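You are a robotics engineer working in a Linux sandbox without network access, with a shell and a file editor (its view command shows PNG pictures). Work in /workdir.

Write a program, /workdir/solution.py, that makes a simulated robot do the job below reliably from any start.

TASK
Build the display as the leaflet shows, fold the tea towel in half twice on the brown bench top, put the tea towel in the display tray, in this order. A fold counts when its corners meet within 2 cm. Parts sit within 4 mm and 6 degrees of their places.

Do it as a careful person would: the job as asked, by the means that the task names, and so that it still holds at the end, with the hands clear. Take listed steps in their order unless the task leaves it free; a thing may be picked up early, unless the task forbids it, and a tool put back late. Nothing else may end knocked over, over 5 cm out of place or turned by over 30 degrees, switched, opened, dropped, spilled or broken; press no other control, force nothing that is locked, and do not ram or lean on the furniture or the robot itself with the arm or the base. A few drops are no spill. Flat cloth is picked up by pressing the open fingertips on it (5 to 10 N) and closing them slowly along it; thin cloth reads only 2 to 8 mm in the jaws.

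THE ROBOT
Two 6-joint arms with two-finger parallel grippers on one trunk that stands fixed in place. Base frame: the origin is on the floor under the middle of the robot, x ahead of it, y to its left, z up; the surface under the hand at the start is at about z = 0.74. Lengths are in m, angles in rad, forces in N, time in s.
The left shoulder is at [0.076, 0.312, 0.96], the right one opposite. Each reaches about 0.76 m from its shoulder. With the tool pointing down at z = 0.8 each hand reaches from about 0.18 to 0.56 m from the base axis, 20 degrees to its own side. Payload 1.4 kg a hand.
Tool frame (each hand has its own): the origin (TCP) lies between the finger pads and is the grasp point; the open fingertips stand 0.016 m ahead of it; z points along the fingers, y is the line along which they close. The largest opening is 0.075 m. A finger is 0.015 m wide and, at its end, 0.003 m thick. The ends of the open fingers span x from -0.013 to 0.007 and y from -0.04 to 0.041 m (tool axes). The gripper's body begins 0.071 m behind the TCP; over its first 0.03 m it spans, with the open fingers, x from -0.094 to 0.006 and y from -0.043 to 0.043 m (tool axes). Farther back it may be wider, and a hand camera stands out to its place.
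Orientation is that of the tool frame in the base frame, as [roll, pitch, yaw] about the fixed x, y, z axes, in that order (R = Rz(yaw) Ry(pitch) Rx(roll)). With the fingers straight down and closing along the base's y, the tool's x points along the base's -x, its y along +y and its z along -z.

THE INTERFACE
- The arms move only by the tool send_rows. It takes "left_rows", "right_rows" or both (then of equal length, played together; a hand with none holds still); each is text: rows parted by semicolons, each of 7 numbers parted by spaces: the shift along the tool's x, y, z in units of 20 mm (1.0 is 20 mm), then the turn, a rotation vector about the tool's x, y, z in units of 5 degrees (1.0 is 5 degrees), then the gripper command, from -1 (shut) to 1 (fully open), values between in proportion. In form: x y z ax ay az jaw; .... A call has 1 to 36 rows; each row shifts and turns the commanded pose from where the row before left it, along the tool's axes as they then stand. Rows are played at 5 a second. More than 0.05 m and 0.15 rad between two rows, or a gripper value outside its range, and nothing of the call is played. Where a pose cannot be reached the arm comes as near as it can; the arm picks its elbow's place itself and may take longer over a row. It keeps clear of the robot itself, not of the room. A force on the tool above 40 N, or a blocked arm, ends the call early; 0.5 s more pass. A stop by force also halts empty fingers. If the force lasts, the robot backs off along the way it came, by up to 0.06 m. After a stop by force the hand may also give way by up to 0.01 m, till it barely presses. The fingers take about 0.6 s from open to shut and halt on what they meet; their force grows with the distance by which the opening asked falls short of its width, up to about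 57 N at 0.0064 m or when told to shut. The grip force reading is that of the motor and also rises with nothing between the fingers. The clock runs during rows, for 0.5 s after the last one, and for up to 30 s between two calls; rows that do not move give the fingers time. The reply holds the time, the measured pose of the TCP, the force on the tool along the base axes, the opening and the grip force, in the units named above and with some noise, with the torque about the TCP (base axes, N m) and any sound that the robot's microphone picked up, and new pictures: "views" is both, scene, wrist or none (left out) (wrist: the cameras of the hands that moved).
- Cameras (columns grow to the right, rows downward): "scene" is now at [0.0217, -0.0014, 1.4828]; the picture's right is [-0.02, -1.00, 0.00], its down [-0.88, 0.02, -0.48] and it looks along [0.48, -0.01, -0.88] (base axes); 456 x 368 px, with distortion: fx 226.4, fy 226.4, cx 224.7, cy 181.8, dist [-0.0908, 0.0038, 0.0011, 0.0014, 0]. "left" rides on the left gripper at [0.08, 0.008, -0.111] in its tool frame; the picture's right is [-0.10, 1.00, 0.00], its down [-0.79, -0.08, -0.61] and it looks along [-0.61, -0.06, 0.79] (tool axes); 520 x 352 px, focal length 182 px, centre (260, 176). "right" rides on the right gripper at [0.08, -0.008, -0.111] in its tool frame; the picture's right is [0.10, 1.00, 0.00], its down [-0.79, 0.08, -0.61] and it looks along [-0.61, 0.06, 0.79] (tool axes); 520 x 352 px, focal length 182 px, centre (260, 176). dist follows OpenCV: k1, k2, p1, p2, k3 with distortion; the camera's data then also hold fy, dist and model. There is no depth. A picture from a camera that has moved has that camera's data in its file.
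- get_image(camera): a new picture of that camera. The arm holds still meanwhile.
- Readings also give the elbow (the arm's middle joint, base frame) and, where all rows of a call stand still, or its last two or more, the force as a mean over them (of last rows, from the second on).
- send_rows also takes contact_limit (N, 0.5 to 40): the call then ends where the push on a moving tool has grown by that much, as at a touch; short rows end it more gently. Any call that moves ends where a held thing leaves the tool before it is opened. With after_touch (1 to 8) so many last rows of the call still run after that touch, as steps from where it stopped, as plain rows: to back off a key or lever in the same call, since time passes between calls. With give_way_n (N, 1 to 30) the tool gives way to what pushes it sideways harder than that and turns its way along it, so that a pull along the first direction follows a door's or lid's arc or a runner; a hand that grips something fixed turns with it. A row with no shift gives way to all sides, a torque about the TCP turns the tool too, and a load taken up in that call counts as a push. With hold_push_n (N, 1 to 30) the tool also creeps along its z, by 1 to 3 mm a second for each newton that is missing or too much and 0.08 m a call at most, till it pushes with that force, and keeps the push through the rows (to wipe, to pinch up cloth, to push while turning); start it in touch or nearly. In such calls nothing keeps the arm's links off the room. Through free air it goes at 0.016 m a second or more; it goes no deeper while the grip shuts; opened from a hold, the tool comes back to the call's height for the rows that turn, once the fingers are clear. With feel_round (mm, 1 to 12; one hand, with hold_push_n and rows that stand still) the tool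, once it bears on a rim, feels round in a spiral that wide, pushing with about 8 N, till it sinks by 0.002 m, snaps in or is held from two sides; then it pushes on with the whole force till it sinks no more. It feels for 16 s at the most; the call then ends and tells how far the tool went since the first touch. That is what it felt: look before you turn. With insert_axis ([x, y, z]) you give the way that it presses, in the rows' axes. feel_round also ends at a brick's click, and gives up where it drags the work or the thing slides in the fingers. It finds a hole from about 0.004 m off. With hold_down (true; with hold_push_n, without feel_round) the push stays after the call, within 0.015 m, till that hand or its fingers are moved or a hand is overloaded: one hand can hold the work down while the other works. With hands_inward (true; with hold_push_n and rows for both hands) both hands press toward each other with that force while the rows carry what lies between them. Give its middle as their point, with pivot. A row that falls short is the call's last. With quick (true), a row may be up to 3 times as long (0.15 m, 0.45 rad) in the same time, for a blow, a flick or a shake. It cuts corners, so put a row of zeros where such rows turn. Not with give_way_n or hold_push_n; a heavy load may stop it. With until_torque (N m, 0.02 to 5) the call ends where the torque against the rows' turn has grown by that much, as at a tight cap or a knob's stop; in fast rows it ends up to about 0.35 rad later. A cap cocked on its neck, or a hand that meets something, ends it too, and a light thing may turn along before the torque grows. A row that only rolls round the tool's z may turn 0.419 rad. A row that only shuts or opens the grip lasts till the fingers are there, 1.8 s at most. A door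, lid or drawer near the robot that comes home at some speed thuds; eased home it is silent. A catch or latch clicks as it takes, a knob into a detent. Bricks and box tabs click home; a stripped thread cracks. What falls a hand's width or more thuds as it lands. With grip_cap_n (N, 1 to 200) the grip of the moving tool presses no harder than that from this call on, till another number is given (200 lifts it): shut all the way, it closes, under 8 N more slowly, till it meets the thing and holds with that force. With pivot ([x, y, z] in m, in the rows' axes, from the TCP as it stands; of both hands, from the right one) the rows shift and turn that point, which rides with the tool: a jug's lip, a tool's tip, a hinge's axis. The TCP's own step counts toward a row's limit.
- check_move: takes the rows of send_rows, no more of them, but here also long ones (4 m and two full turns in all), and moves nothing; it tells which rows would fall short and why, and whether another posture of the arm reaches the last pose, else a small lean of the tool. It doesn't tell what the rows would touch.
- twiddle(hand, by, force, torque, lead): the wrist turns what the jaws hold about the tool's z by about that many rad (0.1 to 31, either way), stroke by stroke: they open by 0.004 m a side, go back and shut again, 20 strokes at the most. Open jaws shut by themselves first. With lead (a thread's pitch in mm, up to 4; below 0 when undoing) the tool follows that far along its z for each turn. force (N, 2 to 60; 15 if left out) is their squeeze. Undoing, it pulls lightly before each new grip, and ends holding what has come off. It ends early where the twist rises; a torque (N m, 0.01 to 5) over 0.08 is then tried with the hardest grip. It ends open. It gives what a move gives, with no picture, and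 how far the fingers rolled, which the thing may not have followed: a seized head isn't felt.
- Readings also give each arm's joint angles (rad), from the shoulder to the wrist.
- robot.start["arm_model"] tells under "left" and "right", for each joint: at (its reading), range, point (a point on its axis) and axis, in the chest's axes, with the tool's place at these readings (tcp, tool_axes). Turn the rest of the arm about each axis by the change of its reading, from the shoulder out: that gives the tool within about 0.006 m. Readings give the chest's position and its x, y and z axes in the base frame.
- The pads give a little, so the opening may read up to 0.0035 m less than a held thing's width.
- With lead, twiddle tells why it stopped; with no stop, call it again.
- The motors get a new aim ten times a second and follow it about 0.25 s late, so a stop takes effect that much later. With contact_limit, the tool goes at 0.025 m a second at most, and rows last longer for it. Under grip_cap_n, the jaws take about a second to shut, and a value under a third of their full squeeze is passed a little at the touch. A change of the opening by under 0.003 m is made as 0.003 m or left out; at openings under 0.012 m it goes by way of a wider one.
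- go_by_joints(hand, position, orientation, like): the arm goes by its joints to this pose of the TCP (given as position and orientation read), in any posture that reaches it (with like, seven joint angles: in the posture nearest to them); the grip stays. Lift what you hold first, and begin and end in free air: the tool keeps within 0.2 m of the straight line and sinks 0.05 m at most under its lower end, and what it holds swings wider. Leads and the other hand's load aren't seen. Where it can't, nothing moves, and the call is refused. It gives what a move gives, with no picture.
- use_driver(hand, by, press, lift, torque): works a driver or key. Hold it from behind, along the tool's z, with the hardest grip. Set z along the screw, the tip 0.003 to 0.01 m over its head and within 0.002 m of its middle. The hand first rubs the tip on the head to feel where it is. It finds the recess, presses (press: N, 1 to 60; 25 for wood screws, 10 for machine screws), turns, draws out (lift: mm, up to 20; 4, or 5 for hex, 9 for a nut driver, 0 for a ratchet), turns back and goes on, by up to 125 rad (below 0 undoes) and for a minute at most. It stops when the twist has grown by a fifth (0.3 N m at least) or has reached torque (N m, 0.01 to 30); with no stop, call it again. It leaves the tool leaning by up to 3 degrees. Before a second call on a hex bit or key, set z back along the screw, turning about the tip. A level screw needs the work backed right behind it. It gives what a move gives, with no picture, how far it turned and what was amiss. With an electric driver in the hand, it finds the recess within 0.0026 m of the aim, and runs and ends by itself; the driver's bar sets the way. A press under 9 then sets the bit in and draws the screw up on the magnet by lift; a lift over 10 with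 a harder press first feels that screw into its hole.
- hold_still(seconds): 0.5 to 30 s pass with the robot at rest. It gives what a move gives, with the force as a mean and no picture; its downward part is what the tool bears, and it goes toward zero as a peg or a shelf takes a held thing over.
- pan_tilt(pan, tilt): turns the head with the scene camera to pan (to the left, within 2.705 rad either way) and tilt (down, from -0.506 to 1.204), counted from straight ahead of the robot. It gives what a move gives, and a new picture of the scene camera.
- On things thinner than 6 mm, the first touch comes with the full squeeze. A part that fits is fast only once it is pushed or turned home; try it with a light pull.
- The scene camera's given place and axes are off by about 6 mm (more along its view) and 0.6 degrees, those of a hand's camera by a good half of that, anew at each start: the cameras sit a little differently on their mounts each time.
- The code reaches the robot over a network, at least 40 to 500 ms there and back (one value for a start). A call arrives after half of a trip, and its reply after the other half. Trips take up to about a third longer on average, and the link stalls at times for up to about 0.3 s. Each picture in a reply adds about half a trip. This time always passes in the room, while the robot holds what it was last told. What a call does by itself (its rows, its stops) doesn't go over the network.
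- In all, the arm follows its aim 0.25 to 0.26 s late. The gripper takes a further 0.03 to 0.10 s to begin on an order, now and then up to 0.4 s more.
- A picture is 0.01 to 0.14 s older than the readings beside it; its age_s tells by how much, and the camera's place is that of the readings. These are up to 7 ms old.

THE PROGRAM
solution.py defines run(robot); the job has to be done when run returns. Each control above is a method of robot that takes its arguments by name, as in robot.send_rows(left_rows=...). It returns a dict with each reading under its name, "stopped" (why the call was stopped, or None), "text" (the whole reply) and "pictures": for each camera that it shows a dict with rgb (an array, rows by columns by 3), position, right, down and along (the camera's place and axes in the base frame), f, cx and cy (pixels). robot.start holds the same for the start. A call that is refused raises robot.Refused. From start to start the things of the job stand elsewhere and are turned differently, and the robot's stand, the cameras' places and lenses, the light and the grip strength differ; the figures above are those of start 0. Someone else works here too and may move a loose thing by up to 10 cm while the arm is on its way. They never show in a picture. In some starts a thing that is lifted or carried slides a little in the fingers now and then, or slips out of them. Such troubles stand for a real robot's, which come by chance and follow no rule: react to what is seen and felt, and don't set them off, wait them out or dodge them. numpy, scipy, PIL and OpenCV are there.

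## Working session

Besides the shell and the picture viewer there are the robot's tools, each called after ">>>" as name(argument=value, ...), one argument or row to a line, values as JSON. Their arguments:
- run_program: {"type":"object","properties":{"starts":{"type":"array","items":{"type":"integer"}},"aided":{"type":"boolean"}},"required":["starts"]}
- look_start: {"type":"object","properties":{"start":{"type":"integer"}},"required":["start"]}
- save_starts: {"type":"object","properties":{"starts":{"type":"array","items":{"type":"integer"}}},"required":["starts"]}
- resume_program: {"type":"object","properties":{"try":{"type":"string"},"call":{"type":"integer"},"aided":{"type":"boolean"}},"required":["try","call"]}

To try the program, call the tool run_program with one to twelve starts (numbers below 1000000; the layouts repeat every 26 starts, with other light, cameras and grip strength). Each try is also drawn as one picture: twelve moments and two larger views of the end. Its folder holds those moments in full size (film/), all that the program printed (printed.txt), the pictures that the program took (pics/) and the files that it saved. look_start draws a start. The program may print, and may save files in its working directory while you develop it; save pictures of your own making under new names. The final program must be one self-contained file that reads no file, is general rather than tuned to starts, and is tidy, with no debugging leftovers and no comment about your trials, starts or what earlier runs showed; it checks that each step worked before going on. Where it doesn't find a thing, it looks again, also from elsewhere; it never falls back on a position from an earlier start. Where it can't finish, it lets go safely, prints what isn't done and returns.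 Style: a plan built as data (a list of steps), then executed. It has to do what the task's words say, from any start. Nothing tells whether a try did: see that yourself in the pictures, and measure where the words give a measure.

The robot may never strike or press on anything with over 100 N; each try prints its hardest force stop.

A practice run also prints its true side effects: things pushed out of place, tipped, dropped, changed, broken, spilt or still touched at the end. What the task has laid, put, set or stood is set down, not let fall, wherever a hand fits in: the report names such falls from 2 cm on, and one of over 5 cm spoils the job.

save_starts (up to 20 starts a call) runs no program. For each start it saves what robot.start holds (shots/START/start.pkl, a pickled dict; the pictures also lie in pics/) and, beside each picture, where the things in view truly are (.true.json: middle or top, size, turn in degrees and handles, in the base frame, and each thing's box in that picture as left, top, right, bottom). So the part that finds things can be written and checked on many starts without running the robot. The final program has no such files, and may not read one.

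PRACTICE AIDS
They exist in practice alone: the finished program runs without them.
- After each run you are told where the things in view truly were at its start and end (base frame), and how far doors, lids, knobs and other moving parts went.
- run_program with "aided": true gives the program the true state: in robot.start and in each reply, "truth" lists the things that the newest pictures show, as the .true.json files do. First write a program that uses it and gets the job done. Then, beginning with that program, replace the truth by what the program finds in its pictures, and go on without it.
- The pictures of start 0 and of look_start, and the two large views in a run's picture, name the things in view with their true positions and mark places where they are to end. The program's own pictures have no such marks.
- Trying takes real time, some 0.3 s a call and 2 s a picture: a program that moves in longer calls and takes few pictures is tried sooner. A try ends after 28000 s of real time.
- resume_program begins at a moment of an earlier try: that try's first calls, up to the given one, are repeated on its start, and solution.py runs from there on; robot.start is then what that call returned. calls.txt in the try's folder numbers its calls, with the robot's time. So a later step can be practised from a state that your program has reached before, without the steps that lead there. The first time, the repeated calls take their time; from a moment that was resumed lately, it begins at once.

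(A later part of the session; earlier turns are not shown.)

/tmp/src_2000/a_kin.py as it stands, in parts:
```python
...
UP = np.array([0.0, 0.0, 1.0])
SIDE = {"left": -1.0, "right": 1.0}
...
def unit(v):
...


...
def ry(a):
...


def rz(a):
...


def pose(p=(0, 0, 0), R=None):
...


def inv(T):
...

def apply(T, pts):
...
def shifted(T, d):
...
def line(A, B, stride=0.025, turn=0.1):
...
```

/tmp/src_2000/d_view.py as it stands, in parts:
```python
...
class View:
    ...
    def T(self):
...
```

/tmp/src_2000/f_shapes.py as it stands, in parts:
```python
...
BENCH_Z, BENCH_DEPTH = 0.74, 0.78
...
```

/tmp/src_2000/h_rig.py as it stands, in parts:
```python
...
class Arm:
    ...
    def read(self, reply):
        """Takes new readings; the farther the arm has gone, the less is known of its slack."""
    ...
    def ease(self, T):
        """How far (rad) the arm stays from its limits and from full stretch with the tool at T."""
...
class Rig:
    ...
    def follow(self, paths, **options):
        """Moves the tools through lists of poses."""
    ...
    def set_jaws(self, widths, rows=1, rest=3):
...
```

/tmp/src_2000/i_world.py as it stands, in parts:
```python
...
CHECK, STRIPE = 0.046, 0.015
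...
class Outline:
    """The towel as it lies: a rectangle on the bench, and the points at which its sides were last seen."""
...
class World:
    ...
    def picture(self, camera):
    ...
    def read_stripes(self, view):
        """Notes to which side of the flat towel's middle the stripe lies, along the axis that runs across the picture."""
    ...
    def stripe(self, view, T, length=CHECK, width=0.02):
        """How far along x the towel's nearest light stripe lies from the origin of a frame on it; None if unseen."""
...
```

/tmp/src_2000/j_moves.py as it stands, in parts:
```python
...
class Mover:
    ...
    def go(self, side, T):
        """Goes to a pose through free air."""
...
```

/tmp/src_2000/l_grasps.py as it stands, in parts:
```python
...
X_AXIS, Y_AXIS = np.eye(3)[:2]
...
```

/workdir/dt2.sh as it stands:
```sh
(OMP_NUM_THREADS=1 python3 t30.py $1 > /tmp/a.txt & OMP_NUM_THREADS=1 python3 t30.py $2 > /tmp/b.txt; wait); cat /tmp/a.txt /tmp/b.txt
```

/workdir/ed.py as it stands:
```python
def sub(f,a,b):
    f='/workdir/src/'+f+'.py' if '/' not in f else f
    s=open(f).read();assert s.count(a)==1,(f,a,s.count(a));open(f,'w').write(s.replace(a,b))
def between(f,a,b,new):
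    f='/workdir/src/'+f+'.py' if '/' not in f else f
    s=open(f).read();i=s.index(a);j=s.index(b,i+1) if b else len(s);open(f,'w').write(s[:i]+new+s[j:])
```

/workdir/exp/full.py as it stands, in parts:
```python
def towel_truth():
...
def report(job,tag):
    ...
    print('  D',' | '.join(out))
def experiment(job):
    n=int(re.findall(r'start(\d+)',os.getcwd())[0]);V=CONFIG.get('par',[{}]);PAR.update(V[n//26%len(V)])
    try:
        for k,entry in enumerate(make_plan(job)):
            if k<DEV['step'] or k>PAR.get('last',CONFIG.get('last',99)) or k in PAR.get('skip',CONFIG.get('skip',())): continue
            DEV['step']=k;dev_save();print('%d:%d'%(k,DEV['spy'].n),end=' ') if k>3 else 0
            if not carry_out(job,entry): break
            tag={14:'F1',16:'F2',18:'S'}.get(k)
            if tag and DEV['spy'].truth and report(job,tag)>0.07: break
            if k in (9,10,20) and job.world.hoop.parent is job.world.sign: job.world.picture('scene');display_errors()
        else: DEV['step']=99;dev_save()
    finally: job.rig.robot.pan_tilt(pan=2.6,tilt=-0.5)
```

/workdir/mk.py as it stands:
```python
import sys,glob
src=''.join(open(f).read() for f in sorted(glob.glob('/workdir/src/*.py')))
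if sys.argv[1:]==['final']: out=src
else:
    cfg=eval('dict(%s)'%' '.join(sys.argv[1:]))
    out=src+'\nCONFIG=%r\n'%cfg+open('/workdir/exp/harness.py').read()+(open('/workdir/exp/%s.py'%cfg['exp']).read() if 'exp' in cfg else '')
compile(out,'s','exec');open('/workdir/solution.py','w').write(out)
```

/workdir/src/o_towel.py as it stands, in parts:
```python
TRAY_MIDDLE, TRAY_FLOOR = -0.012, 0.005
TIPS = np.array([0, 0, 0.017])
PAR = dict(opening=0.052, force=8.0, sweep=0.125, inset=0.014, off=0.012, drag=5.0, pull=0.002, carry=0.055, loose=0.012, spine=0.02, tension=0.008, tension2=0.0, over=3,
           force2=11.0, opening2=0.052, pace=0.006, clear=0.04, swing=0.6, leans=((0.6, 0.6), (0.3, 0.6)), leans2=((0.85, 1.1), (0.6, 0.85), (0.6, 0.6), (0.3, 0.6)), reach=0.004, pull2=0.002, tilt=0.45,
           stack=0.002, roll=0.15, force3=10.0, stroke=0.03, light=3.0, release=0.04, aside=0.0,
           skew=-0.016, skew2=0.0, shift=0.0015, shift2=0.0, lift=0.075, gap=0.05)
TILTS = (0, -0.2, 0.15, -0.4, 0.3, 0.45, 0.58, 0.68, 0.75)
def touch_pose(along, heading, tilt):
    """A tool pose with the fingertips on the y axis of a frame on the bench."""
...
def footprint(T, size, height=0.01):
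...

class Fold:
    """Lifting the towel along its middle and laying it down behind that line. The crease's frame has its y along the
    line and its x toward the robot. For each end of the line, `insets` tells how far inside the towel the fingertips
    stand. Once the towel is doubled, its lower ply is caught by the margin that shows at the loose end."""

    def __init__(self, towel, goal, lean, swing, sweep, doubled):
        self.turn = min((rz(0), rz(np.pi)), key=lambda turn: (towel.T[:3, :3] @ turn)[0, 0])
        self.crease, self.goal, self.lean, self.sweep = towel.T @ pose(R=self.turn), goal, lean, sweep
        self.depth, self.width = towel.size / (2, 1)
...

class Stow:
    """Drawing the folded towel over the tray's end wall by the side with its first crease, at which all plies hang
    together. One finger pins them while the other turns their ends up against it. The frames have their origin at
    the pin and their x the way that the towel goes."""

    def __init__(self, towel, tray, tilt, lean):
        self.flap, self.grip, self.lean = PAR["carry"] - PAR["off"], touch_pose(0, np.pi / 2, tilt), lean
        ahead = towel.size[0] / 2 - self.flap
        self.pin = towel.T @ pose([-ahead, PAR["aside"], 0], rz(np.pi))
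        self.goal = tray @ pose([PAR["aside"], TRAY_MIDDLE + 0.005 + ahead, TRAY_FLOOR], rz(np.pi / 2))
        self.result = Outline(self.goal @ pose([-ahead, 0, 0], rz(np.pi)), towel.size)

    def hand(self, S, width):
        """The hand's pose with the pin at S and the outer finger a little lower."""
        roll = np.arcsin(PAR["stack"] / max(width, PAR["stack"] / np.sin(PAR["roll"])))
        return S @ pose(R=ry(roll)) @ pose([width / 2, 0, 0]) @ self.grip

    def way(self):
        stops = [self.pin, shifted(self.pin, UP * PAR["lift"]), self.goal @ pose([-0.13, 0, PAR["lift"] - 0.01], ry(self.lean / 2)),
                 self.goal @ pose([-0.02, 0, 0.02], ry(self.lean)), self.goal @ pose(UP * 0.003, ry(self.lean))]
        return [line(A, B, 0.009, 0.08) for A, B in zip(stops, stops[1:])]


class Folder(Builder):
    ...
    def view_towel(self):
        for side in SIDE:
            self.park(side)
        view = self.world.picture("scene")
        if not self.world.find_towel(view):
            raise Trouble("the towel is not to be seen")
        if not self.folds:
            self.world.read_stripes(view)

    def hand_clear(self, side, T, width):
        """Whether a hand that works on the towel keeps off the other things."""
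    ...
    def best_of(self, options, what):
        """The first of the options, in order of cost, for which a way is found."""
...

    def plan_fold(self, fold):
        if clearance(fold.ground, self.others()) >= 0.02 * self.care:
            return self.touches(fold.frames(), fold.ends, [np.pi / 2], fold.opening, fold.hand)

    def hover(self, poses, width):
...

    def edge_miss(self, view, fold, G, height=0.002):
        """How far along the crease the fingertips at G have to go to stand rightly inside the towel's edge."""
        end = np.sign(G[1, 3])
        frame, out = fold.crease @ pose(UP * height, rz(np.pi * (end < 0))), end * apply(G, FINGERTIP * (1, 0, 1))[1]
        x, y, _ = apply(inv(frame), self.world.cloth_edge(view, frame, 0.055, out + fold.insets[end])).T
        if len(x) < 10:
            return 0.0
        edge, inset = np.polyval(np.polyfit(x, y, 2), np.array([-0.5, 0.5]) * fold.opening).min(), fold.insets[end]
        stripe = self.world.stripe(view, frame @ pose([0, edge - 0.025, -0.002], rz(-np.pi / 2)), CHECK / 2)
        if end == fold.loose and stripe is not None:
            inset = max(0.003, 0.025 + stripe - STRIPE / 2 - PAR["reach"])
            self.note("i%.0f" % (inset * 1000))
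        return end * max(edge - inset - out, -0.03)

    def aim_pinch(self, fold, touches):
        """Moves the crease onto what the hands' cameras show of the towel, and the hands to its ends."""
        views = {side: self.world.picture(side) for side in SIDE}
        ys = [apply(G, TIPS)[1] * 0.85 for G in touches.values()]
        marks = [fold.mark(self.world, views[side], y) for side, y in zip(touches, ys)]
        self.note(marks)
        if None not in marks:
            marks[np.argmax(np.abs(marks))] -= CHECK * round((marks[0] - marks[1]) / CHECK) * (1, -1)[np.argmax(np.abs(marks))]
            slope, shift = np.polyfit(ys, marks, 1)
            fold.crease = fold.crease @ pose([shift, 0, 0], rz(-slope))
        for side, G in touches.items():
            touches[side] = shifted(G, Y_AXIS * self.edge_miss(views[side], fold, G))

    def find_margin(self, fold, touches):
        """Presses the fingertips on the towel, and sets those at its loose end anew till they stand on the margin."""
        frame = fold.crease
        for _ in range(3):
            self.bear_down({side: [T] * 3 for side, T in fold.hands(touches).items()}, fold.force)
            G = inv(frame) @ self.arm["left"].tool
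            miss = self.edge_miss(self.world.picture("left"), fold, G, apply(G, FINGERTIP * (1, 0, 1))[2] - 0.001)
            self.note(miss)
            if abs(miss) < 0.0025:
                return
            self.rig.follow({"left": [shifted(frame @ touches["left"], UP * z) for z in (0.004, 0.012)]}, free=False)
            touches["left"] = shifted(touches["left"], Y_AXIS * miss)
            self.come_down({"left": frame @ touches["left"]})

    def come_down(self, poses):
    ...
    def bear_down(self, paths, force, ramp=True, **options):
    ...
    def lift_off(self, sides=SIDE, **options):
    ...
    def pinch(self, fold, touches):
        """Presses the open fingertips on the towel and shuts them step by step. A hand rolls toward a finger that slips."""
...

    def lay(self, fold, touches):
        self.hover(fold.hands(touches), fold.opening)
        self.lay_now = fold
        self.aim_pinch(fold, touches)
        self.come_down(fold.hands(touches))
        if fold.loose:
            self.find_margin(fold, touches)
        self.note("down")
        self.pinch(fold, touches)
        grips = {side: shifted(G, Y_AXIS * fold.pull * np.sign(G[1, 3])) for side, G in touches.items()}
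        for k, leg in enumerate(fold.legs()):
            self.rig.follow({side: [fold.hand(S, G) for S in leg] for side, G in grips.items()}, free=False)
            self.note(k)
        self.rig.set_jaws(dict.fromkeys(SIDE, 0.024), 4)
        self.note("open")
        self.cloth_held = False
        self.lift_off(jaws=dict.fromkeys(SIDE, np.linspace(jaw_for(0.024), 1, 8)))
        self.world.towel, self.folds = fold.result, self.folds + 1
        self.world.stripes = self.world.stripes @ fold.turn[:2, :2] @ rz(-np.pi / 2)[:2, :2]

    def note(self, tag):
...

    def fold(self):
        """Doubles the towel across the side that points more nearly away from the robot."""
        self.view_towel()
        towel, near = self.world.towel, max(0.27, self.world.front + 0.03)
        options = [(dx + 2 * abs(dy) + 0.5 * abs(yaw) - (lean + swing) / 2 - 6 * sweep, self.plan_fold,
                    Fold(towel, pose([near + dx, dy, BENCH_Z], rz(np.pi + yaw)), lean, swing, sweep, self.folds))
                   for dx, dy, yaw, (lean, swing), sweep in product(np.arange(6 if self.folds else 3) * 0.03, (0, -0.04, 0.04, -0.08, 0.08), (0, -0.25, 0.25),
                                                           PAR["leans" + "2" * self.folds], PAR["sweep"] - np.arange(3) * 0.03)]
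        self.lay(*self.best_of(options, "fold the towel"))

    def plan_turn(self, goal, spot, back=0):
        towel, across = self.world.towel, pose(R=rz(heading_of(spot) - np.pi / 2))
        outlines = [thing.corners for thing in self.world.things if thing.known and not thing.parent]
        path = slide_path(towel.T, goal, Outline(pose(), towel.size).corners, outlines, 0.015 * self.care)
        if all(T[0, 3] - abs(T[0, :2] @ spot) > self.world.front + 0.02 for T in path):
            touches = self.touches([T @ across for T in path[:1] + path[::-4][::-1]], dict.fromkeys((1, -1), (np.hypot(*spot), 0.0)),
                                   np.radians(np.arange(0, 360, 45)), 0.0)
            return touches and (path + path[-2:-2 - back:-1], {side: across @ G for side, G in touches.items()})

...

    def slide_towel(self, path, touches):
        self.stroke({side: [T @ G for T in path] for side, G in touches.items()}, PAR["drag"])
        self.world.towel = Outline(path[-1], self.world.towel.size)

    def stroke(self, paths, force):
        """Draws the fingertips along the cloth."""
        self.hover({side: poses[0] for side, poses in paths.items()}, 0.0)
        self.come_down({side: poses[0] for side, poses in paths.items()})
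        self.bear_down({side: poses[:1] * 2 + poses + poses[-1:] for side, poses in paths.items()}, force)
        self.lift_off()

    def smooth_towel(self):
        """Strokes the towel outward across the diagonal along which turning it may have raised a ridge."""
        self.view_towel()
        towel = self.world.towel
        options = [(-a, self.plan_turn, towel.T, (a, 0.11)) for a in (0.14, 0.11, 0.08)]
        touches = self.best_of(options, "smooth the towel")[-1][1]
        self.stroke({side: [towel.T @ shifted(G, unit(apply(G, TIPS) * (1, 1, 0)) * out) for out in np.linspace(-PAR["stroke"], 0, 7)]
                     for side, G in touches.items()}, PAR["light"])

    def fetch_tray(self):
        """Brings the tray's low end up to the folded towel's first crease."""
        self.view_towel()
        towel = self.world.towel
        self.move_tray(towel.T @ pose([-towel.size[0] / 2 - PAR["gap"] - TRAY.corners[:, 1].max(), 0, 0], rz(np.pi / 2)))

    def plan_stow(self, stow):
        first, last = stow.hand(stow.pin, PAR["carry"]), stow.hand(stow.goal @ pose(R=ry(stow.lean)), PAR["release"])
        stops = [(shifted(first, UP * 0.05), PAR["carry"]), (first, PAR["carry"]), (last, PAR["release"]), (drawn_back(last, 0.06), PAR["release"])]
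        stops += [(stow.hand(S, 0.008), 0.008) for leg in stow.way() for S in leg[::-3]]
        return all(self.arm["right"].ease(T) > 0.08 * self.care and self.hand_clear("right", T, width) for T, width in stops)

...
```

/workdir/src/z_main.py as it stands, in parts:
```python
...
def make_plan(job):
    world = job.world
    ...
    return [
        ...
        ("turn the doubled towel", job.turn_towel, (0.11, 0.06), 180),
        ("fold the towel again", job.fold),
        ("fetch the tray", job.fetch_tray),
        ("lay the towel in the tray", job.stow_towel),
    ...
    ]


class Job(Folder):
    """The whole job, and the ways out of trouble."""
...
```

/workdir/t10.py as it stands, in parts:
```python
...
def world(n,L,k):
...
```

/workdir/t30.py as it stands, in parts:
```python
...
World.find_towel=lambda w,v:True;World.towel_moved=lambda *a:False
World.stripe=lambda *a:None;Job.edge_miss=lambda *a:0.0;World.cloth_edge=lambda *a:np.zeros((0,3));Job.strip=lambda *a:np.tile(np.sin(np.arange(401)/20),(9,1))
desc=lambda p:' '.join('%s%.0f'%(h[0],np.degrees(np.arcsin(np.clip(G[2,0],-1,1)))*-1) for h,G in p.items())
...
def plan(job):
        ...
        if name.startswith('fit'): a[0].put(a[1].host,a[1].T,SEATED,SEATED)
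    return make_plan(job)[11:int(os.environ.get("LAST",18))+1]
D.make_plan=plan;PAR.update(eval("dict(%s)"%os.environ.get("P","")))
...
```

```bash
cd /workdir && cp -r src /tmp/src_2100 && python3 - <<'E'
from ed import *
import numpy;print(numpy.__version__)
between('o_towel','class Fold:','class Stow:','''class Crease:
    """The line along which the towel is to be folded. Its frame has y along the line and x toward the robot. For each
    end of the line, `insets` tells how far inside the towel the fingertips stand. Once the towel is doubled, its
    lower ply is caught by the margin that shows at the loose end."""

    def __init__(self, towel, stripes, doubled):
        turn = min((rz(0), rz(np.pi)), key=lambda turn: (towel.T[:3, :3] @ turn)[0, 0])
        self.depth, self.width, self.stripes = TOWEL[doubled] / 2, towel.size[1], stripes @ turn[:2, :2]
        self.T, self.loose = towel.T @ pose(R=turn) @ pose([self.depth - towel.size[0] / 2, 0, 0]), -doubled
        self.insets = {end: {0: PAR["inset"], 1: PAR["loose"], -1: PAR["spine"]}[end * self.loose] for end in (1, -1)}
        self.opening, self.pull, self.tension = [PAR[key + "2" * doubled] for key in ("opening", "pull", "tension")]
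        self.force = (PAR["force"], PAR["force2" if doubled else "force"])
        self.skew, self.shift = PAR["skew" + "2" * doubled], PAR["shift" + "2" * doubled]

    @property
    def ends(self):
        """For each end, how far out the fingertips go and how they are best tilted."""
        return {end: (self.width / 2 - inset - 0.004, PAR["tilt"] * (end == self.loose)) for end, inset in self.insets.items()}

    def hands(self, touches):
        return {side: self.T @ G for side, G in touches.items()}

    def align(self, world, sights):
        """Moves onto the towel's middle line, along which a stripe has its edge. A sight is a view and a y."""
        seen = [(y, world.stripe(view, self.T @ pose([0, y, 0]))) for view, y in sights]
        ys, marks = np.array([pair for pair in seen if pair[1] is not None]).reshape(-1, 2).T
        if len(ys) > 1:
            marks = np.unwrap(marks - self.stripes[0] * STRIPE / 2 - self.skew * ys - self.shift, period=CHECK)
            marks -= CHECK * round(marks.mean() / CHECK)
            slope, shift = np.polyfit(ys, marks, 1)
            self.T = self.T @ pose([shift, 0, 0], rz(-slope))
        return list(marks)


class Fold:
    """Lifting the towel by a crease and laying it down behind a goal."""

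    def __init__(self, crease, goal, lean, swing, sweep):
        self.crease, self.goal, self.lean, self.sweep = crease, goal, lean, sweep
        tail = crease.depth - crease.opening / 2
        self.lift = tail + PAR["clear"]
        self.landing = [(-tail - sweep, self.lift, swing), (-tail - sweep, tail + 0.018, swing),
                        (0.025 - tail, tail - 0.015, swing), (-0.03, 0.05, swing)]

    @property
    def ground(self):
        """The part of the bench that the cloth passes over as it is laid."""
        length = self.crease.depth + self.sweep - 0.02
        return footprint(self.goal @ pose([0.01 - length / 2, 0, 0]), (length, self.crease.width), 0.15)

    @property
    def result(self):
        return Outline(self.goal @ pose([-self.crease.depth / 2, 0, 0], rz(-np.pi / 2)), (self.crease.width, self.crease.depth))

    def hand(self, S, G):
        """The pose of a hand that holds at G, with the crease at S. Only the hand at the loose end leans far."""
        return S @ pose(R=ry(min(0, PAR["swing"] + np.arcsin(S[2, 0])) * (G[1, 3] * self.crease.loose < 0))) @ G

    def legs(self):
        """The crease's way from where it is pinched to where it is laid."""
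        start = self.crease.T
        stops = [(start, 0.008), (shifted(start, UP * 0.03), 0.014), (start @ pose(UP * self.lift, ry(self.landing[0][2])), 0.02),
                 *((self.goal @ pose([x, 0, z], ry(lean)), 0.012) for x, z, lean in self.landing),
                 (self.goal @ pose([0, 0, 0.004 + 0.02 * self.lean], ry(self.lean)), 0)]
        return [line(A, B, stride, 0.08) for (A, stride), (B, _) in zip(stops, stops[1:])]

    def frames(self):
        return [self.crease.T] + [S for leg in self.legs() for S in leg[::-3][::-1]]


''')
sub('o_towel','TIPS = np.array([0, 0, 0.017])','TIPS, TOWEL = np.array([0, 0, 0.017]), (0.461, 0.317)')
sub('o_towel','fold.frames(), fold.ends, [np.pi / 2], fold.opening, fold.hand)','fold.frames(), fold.crease.ends, [np.pi / 2], fold.crease.opening, fold.hand)')
s=open('src/o_towel.py').read()
i,j=s.index('    def edge_miss'),s.index('    def lay(self')
part=s[i:j].replace('fold.crease','fold.T').replace('fold.','crease.').replace(', fold,',', crease,').replace(', fold)',', crease)').replace('(self, fold','(self, crease')
open('src/o_towel.py','w').write(s[:i]+part+s[j:])
between('o_towel','    def aim_pinch','    def find_margin','''    def aim(self, crease, touches, align=True):
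        """Moves the crease onto what the hands' cameras show of the towel, and the hands to its ends."""
        views = {side: self.world.picture(side) for side in SIDE}
        if align:
            self.note(crease.align(self.world, [(views[side], apply(G, TIPS)[1] * 0.85) for side, G in touches.items()]))
        for side, G in touches.items():
            touches[side] = shifted(G, Y_AXIS * self.edge_miss(views[side], crease, G))

''')
between('o_towel','    def lay(self','        for k, leg in enumerate(fold.legs())','''    def lay(self, fold, touches):
        crease = fold.crease
        self.hover(crease.hands(touches), crease.opening)
        self.lay_now = fold
        self.aim(crease, touches)
        self.come_down(crease.hands(touches))
        if crease.loose:
            self.find_margin(crease, touches)
        self.note("down")
        self.pinch(crease, touches)
        grips = {side: shifted(G, Y_AXIS * crease.pull * np.sign(G[1, 3])) for side, G in touches.items()}
''')
sub('o_towel','self.world.stripes @ fold.turn[:2, :2] @ rz','crease.stripes @ rz')
between('o_towel','    def fold(self)','    def plan_turn','''    def find_crease(self):
        view = self.view_towel()
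        crease = Crease(self.world.towel, self.world.stripes, self.folds)
        self.note(crease.align(self.world, [(view, y) for y in np.linspace(-1, 1, 5) * (crease.width / 2 - 0.035)]))
        return crease

    def fold(self):
        """Doubles the towel across the side that points more nearly away from the robot."""
        crease, near = self.find_crease(), max(0.27, self.world.front + 0.03)
        self.best_of([(0, self.touches, [crease.T], crease.ends, [np.pi / 2], crease.opening)], "pinch the towel")
        options = [(dx + 2 * abs(dy) + 0.5 * abs(yaw) - (lean + swing) / 2 - 6 * sweep, self.plan_fold,
                    Fold(crease, pose([near + dx, dy, BENCH_Z], rz(np.pi + yaw)), lean, swing, sweep))
                   for dx, dy, yaw, (lean, swing), sweep in product(np.arange(6 if self.folds else 3) * 0.03, (0, -0.04, 0.04, -0.08, 0.08), (0, -0.25, 0.25),
                                                           PAR["leans" + "2" * self.folds], PAR["sweep"] - np.arange(3) * 0.03)]
        self.lay(*self.best_of(options, "fold the towel"))

''')
sub('o_towel','''            self.world.read_stripes(view)
''','''            self.world.read_stripes(view)
        return view
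''')
between('o_towel','    def slide_towel','    def fetch_tray','''    def slide_towel(self, path, touches):
        self.hover({side: path[0] @ G for side, G in touches.items()}, 0.0)
        self.stroke(path, touches)
        self.world.towel = Outline(path[-1], self.world.towel.size)

    def stroke(self, path, touches):
        """Draws the cloth along under the fingertips."""
        self.come_down({side: path[0] @ G for side, G in touches.items()})
        self.bear_down({side: [T @ G for T in path[:1] * 2 + path + path[-1:]] for side, G in touches.items()}, PAR["drag"])
        self.lift_off()

    def plan_stroke(self, crease, start, length):
        frames = [crease.T @ pose([x, 0, 0]) for x in (start, start + length)]
        if all(apply(frames[1], [0, end * out, 0])[0] > self.world.front + 0.015 for end, (out, _) in crease.ends.items()):
            return self.touches(frames, crease.ends, [np.pi / 2], 0.0)

    def smooth_towel(self):
        """Draws the towel along by both its sides, so that these lie taut where they are to be pinched."""
        crease, towel = self.find_crease(), self.world.towel
        crease.insets, crease.loose, crease.opening = dict.fromkeys((1, -1), PAR["hem"][self.folds]), 0, 0.01
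        options = [(-length - 0.1 * way * PAR["near"], self.plan_stroke, crease, way * PAR["start"], way * length)
                   for way in (1, -1) for length in (PAR["stroke"], PAR["stroke"] * 0.6)]
        _, start, length, touches = self.best_of(options, "smooth the towel")
        self.note("%.0f,%.0f" % (start * 1000, length * 1000))
        crease.T = crease.T @ pose([start, 0, 0])
        self.hover(crease.hands(touches), 0.0)
        self.aim(crease, touches, False)
        self.stroke([crease.T @ pose([x, 0, 0]) for x in np.linspace(0, length, 7)], touches)
        self.world.towel = Outline(shifted(towel.T, crease.T[:3, 0] * length), towel.size)

''')
sub('o_towel','stroke=0.03, light=3.0,','stroke=0.04, start=0.06, near=1, hem=(0.007, 0.015), room=(0.012, 0.012),')
sub('o_towel','over=3,','over=0,')
sub('o_towel','skew2=0.0,','skew2=-0.03,')
sub('o_towel','pose([PAR["aside"], TRAY_MIDDLE + 0.005 + ahead,','pose([PAR["aside"] + PAR["room"][0], TRAY_MIDDLE + PAR["room"][1] + ahead,')
sub('z_main','''        ("fold the towel again", job.fold),
''','''        ("smooth the doubled towel", job.smooth_towel),
        ("fold the towel again", job.fold),
''')
E
sed -n '/def edge_miss/,/def lay(/p' src/o_towel.py | grep -n "fold"; grep -n "hand_clear\|def move_tray" src/*.py | head
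```

```text
2.3.5
81:    def lay(self, fold, touches):
src/n_display.py:83:    def move_tray(self, goal):
src/o_towel.py:142:    def hand_clear(self, side, T, width):
src/o_towel.py:167:            return all(self.hand_clear(list(SIDE)[k], T, w) for T, w in zip(choices[k][j][2], widths))
src/o_towel.py:386:        return all(self.arm["right"].ease(T) > 0.08 * self.care and self.hand_clear("right", T, width) for T, width in stops)
```

```bash
cd /workdir && python3 - <<'E'
from ed import *
f='/workdir/exp/full.py'
sub(f,"tag={14:'F1',16:'F2',18:'S'}.get(k)","tag={14:'F1',17:'F2',19:'S'}.get(k)")
sub(f,"if k in (9,10,20) and","if tag in PAR.get('pats',()): pat_test(job,tag)\n            if k in (9,10,21) and")
sub(f,"def experiment(job):",'''def pat_test(job,tag):
    w=job.world;arm=job.arm['left'];K=w.towel.T@pose(R=rz(-np.pi/2));K[2,3]=BENCH_Z+TRAY_FLOOR*(tag=='S')
    C=towel_truth()[0];order=[1,2,3,0]
    c=apply(inv(K),C);K=K@pose([c[:,0].max(),c[:,1].max(),0]);d=PAR['depth']
    def show():
        c=apply(inv(K),towel_truth()[0])[order]*1000
        print('  ',*[','.join('%.0f'%v for v in c[:,k]) for k in range(3)],'W%.0f'%max(np.linalg.norm(a-b) for a in c for b in c),end=' |')
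    show()
    job.care=1.0
    for tilt in (0,0.15,0.3,0.45,0.6):
        G=touch_pose(0,0,tilt)
        if all(arm.ease(K@pose([0.025,0,z])@G)>0.12 for z in (0,0.05)): break
    job.rig.set_jaws({'left':0.01})
    job.go('left',K@pose([0.02,0,0.05])@G);w.picture('left')
    for k,(a,b) in enumerate((((0.017,-0.017),(0.005-d,-0.017)),((-d-0.01,0.02),(-d-0.01,0.008-d)),((0.012,-d-0.008),(0.005-d,-d-0.008)))):
        a,b=np.r_[a,0],np.r_[b,0];way=unit(b-a)
        job.rig.follow({'left':line(arm.tool,K@pose(a+UP*0.035)@G,0.012)})
        job.come_down({'left':K@pose(a)@G})
        path=[K@pose(p)@G for p in np.linspace(a,b,8)];goal=b.copy()
        job.bear_down({'left':path[:1]*2+path+path[-1:]},PAR['touch'])
        for _ in range(2):
            miss=(b-apply(inv(K)@arm.tool,TIPS))@way
            if miss<0.002: break
            goal+=way*miss;job.bear_down({'left':[K@pose(goal)@G]*2},PAR['touch'],False)
        at=apply(inv(K)@arm.tool,TIPS);print(' (%.0f,%.0f,%.1f)'%tuple((at-b)*1000),end='')
        w.picture('left')
        job.rig.follow({'left':[K@pose(p)@G for p in (b-way*0.005+UP*0.002,b-way*0.012+UP*0.008,b-way*0.015+UP*0.02,b-way*0.015+UP*0.035)]},free=False)
        w.picture('left');show()
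    print()
    report(job,'P')
def experiment(job):''')
s=open('t30.py').read().replace('"LAST",18','"LAST",19').replace("Job.edge_miss=lambda *a:0.0;","Job.edge_miss=lambda *a:0.0;Job.note=lambda j,t:isinstance(t,str) and ',' in t and D.F.notes.append(t);");open('t30.py','w').write(s)
E
time sh dt2.sh "0 1 3 6 9 11" "12 15 19 20 23 25"
```

```text
0 | d | l0 r17[0.44 0.  ] 180 oh8/3 j4 | 60,40 | [0.33 0.  ] -0 l17 r26 L0.6 s125 | l0 r26[0.43 0.  ] 180 oh0/-3 j1 | 60,40 | [0.42 0.  ] -0 l26 r33 L0.8 s125 | d | stow [ 0.49 -0.4 ] -90 t0.2 L-0.30 4s
1 | d | l39 r17[0.44 0.  ] -180 oh10/8 j7 | 60,40 | [0.32 0.  ] -0 l17 r17 L0.6 s125 | l0 r26[0.44 0.  ] 180 oh5/1 j0 | 60,40 | [0.41 0.  ] -0 l26 r26 L0.8 s125 | d | stow [ 0.48 -0.4 ] -90 t0.0 L-0.30 3s
3 | d | l11 r0[0.34 0.01] -180 oh16/8 j11 | 60,40 | [0.27 0.  ] -0 l9 r9 L0.3 s95 | l0 r9[0.38 0.  ] 180 oh0/-3 j0 | 60,40 | [0.33 0.  ] -0 l26 r9 L0.6 s95 | d | stow [ 0.4 -0.4] -90 t0.0 L-0.30 5s
6 | d | l26 r0[0.35 0.07] 162 oh13/11 j20 | 60,40 | [0.27 0.  ] -0 l9 r9 L0.3 s125 | l0 r0[0.38 0.  ] 180 oh0/-3 j0 | 60,40 | [0.33 0.  ] -0 l26 r9 L0.6 s125 | d | stow [ 0.4 -0.4] -90 t0.0 L-0.30 10s
9 | d | l0 r11[0.38 0.  ] 180 oh6/-1 j3 | 60,40 | [0.33 0.  ] -0 l26 r17 L0.6 s125 | l0 r17[0.43 0.  ] 180 oh-10/-13 j1 | 60,40 | [0.42 0.  ] -0 l26 r26 L0.8 s125 | d | stow [ 0.49 -0.4 ] -90 t0.0 L-0.30 5s
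11 | d | l17 r0[0.42 0.  ] -180 oh5/1 j2 | 60,40 | [0.33 0.  ] -0 l17 r33 L0.6 s125 | l0 r26[0.43 0.  ] 180 oh-5/-8 j1 | 60,40 | [0.42 0.  ] -0 l26 r33 L0.8 s125 | d | stow [ 0.49 -0.4 ] -90 t0.2 L-0.30 4s
12 | d | l0 r0[0.42 0.  ] 180 oh6/1 j13 | 60,40 | [0.33 0.  ] -0 l17 r26 L0.6 s125 | l0 r26[0.43 0.  ] 180 oh-5/-8 j1 | 60,40 | [0.42 0.  ] -0 l26 r33 L0.8 s125 | d | stow [ 0.49 -0.4 ] -90 t0.2 L-0.30 4s
15 | d | l0 r0[0.42 0.  ] 180 oh8/1 j7 | 60,40 | [0.33 0.  ] -0 l26 r26 L0.6 s125 | l0 r26[0.43 0.  ] 180 oh-5/-8 j1 | 60,40 | [ 0.39 -0.04] -0 l17 r17 L0.8 s125 | d | stow [ 0.46 -0.44] -90 t0.0 L-0.30 4s
19 | d | l26 r17[0.44 0.  ] -180 oh6/3 j5 | 60,40 | [0.33 0.  ] -0 l26 r17 L0.6 s125 | l0 r26[0.43 0.  ] 180 oh0/-3 j1 | 60,40 | [0.42 0.  ] -0 l26 r26 L0.8 s125 | d | stow [ 0.49 -0.4 ] -90 t0.0 L-0.30 4s
20 | d | l26 r17[ 0.43 -0.  ] 180 oh14/4 j13 | 60,40 | [0.27 0.  ] -0 l9 r9 L0.3 s125 | l0 r17[0.4 0. ] 180 oh4/-1 j1 | 60,40 | [0.36 0.  ] -14 l33 r0 L0.8 s125 | d | stow [ 0.33 -0.4 ] -104 t0.0 L-0.30 6s
23 | d | l33 r0[0.43 0.  ] 180 oh12/4 j9 | 60,40 | [0.27 0.  ] -0 l9 r0 L0.3 s125 | l0 r17[0.4 0. ] 180 oh4/-1 j1 | 60,40 | [0.39 0.  ] -14 l26 r9 L0.8 s125 | d | stow [ 0.36 -0.4 ] -104 t0.0 L-0.30 6s
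25 | d | l33 r17[0.44 0.  ] 180 oh11/8 j3 | 60,40 | [0.32 0.  ] -0 l26 r9 L0.6 s125 | l0 r26[0.44 0.  ] 180 oh5/1 j0 | 60,40 | [0.41 0.  ] -0 l26 r17 L0.8 s125 | d | stow [ 0.48 -0.4 ] -90 t0.0 L-0.30 4s
real	0m30.882s
user	0m58.382s
sys	0m0.141s
```

```bash
cd /workdir && python3 - <<'E'
from ed import *
sub('o_towel','''        if all(apply(frames[1], [0, end * out, 0])[0] > self.world.front + 0.015 for end, (out, _) in crease.ends.items()):
''','''        overhang = self.world.front - apply(crease.T, [crease.depth + length, 0, 0])[0]
        if overhang < 0.1 and all(apply(frames[1], [0, end * out, 0])[0] > self.world.front + 0.015 for end, (out, _) in crease.ends.items()):
''')
E
P="near=-1" sh dt2.sh "0 3 6" "1 19 25" | cut -c1-220; python3 mk.py "exp='full',verbose=0,acts='',skip=(4,5,6,7,8,9,10,20),last=19,par=[dict(near=1,depth=0.02,touch=2.0,pats=('F2','S'),strips=0),dict(near=-1,depth=0.014,touch=2.0,pats=('F2','S'),strips=0)]"
```

```text
0 | d | l0 r17[0.44 0.  ] 180 oh8/3 j4 | -60,-40 | [0.33 0.  ] -0 l17 r26 L0.6 s125 | l0 r26[0.43 0.  ] 180 oh0/-3 j1 | -60,-40 | [0.42 0.  ] -0 l26 r33 L0.8 s125 | d | stow [ 0.49 -0.4 ] -90 t0.2 L-0.30 4s
3 | d | l11 r0[0.34 0.01] -180 oh16/8 j11 | -60,-40 | [0.27 0.  ] -0 l9 r9 L0.3 s95 | l0 r9[0.38 0.  ] 180 oh0/-3 j0 | -60,-40 | [0.33 0.  ] -0 l26 r9 L0.6 s95 | d | stow [ 0.4 -0.4] -90 t0.0 L-0.30 5s
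6 | d | l26 r0[0.35 0.07] 162 oh13/11 j20 | -60,-40 | [0.27 0.  ] -0 l17 r0 L0.3 s125 | l0 r0[0.38 0.  ] 180 oh0/-3 j0 | -60,-40 | [0.33 0.  ] -0 l26 r9 L0.6 s125 | d | stow [ 0.4 -0.4] -90 t0.0 L-0.30 11s
1 | d | l39 r17[0.44 0.  ] -180 oh10/8 j7 | -60,-40 | [0.32 0.  ] -0 l17 r17 L0.6 s125 | l0 r26[0.44 0.  ] 180 oh5/1 j0 | -60,-40 | [0.41 0.  ] -0 l26 r26 L0.8 s125 | d | stow [ 0.48 -0.4 ] -90 t0.0 L-0.30 4s
19 | d | l26 r17[0.44 0.  ] -180 oh6/3 j5 | -60,-40 | [0.33 0.  ] -0 l26 r17 L0.6 s125 | l0 r26[0.43 0.  ] 180 oh0/-3 j1 | -60,-40 | [0.42 0.  ] -0 l26 r26 L0.8 s125 | d | stow [ 0.49 -0.4 ] -90 t0.0 L-0.30 4s
25 | d | l33 r17[0.44 0.  ] 180 oh11/8 j3 | -60,-40 | [0.32 0.  ] -0 l26 r9 L0.6 s125 | l0 r26[0.44 0.  ] 180 oh5/1 j0 | -60,-40 | [0.41 0.  ] -0 l26 r17 L0.8 s125 | d | stow [ 0.48 -0.4 ] -90 t0.0 L-0.30 4s
```

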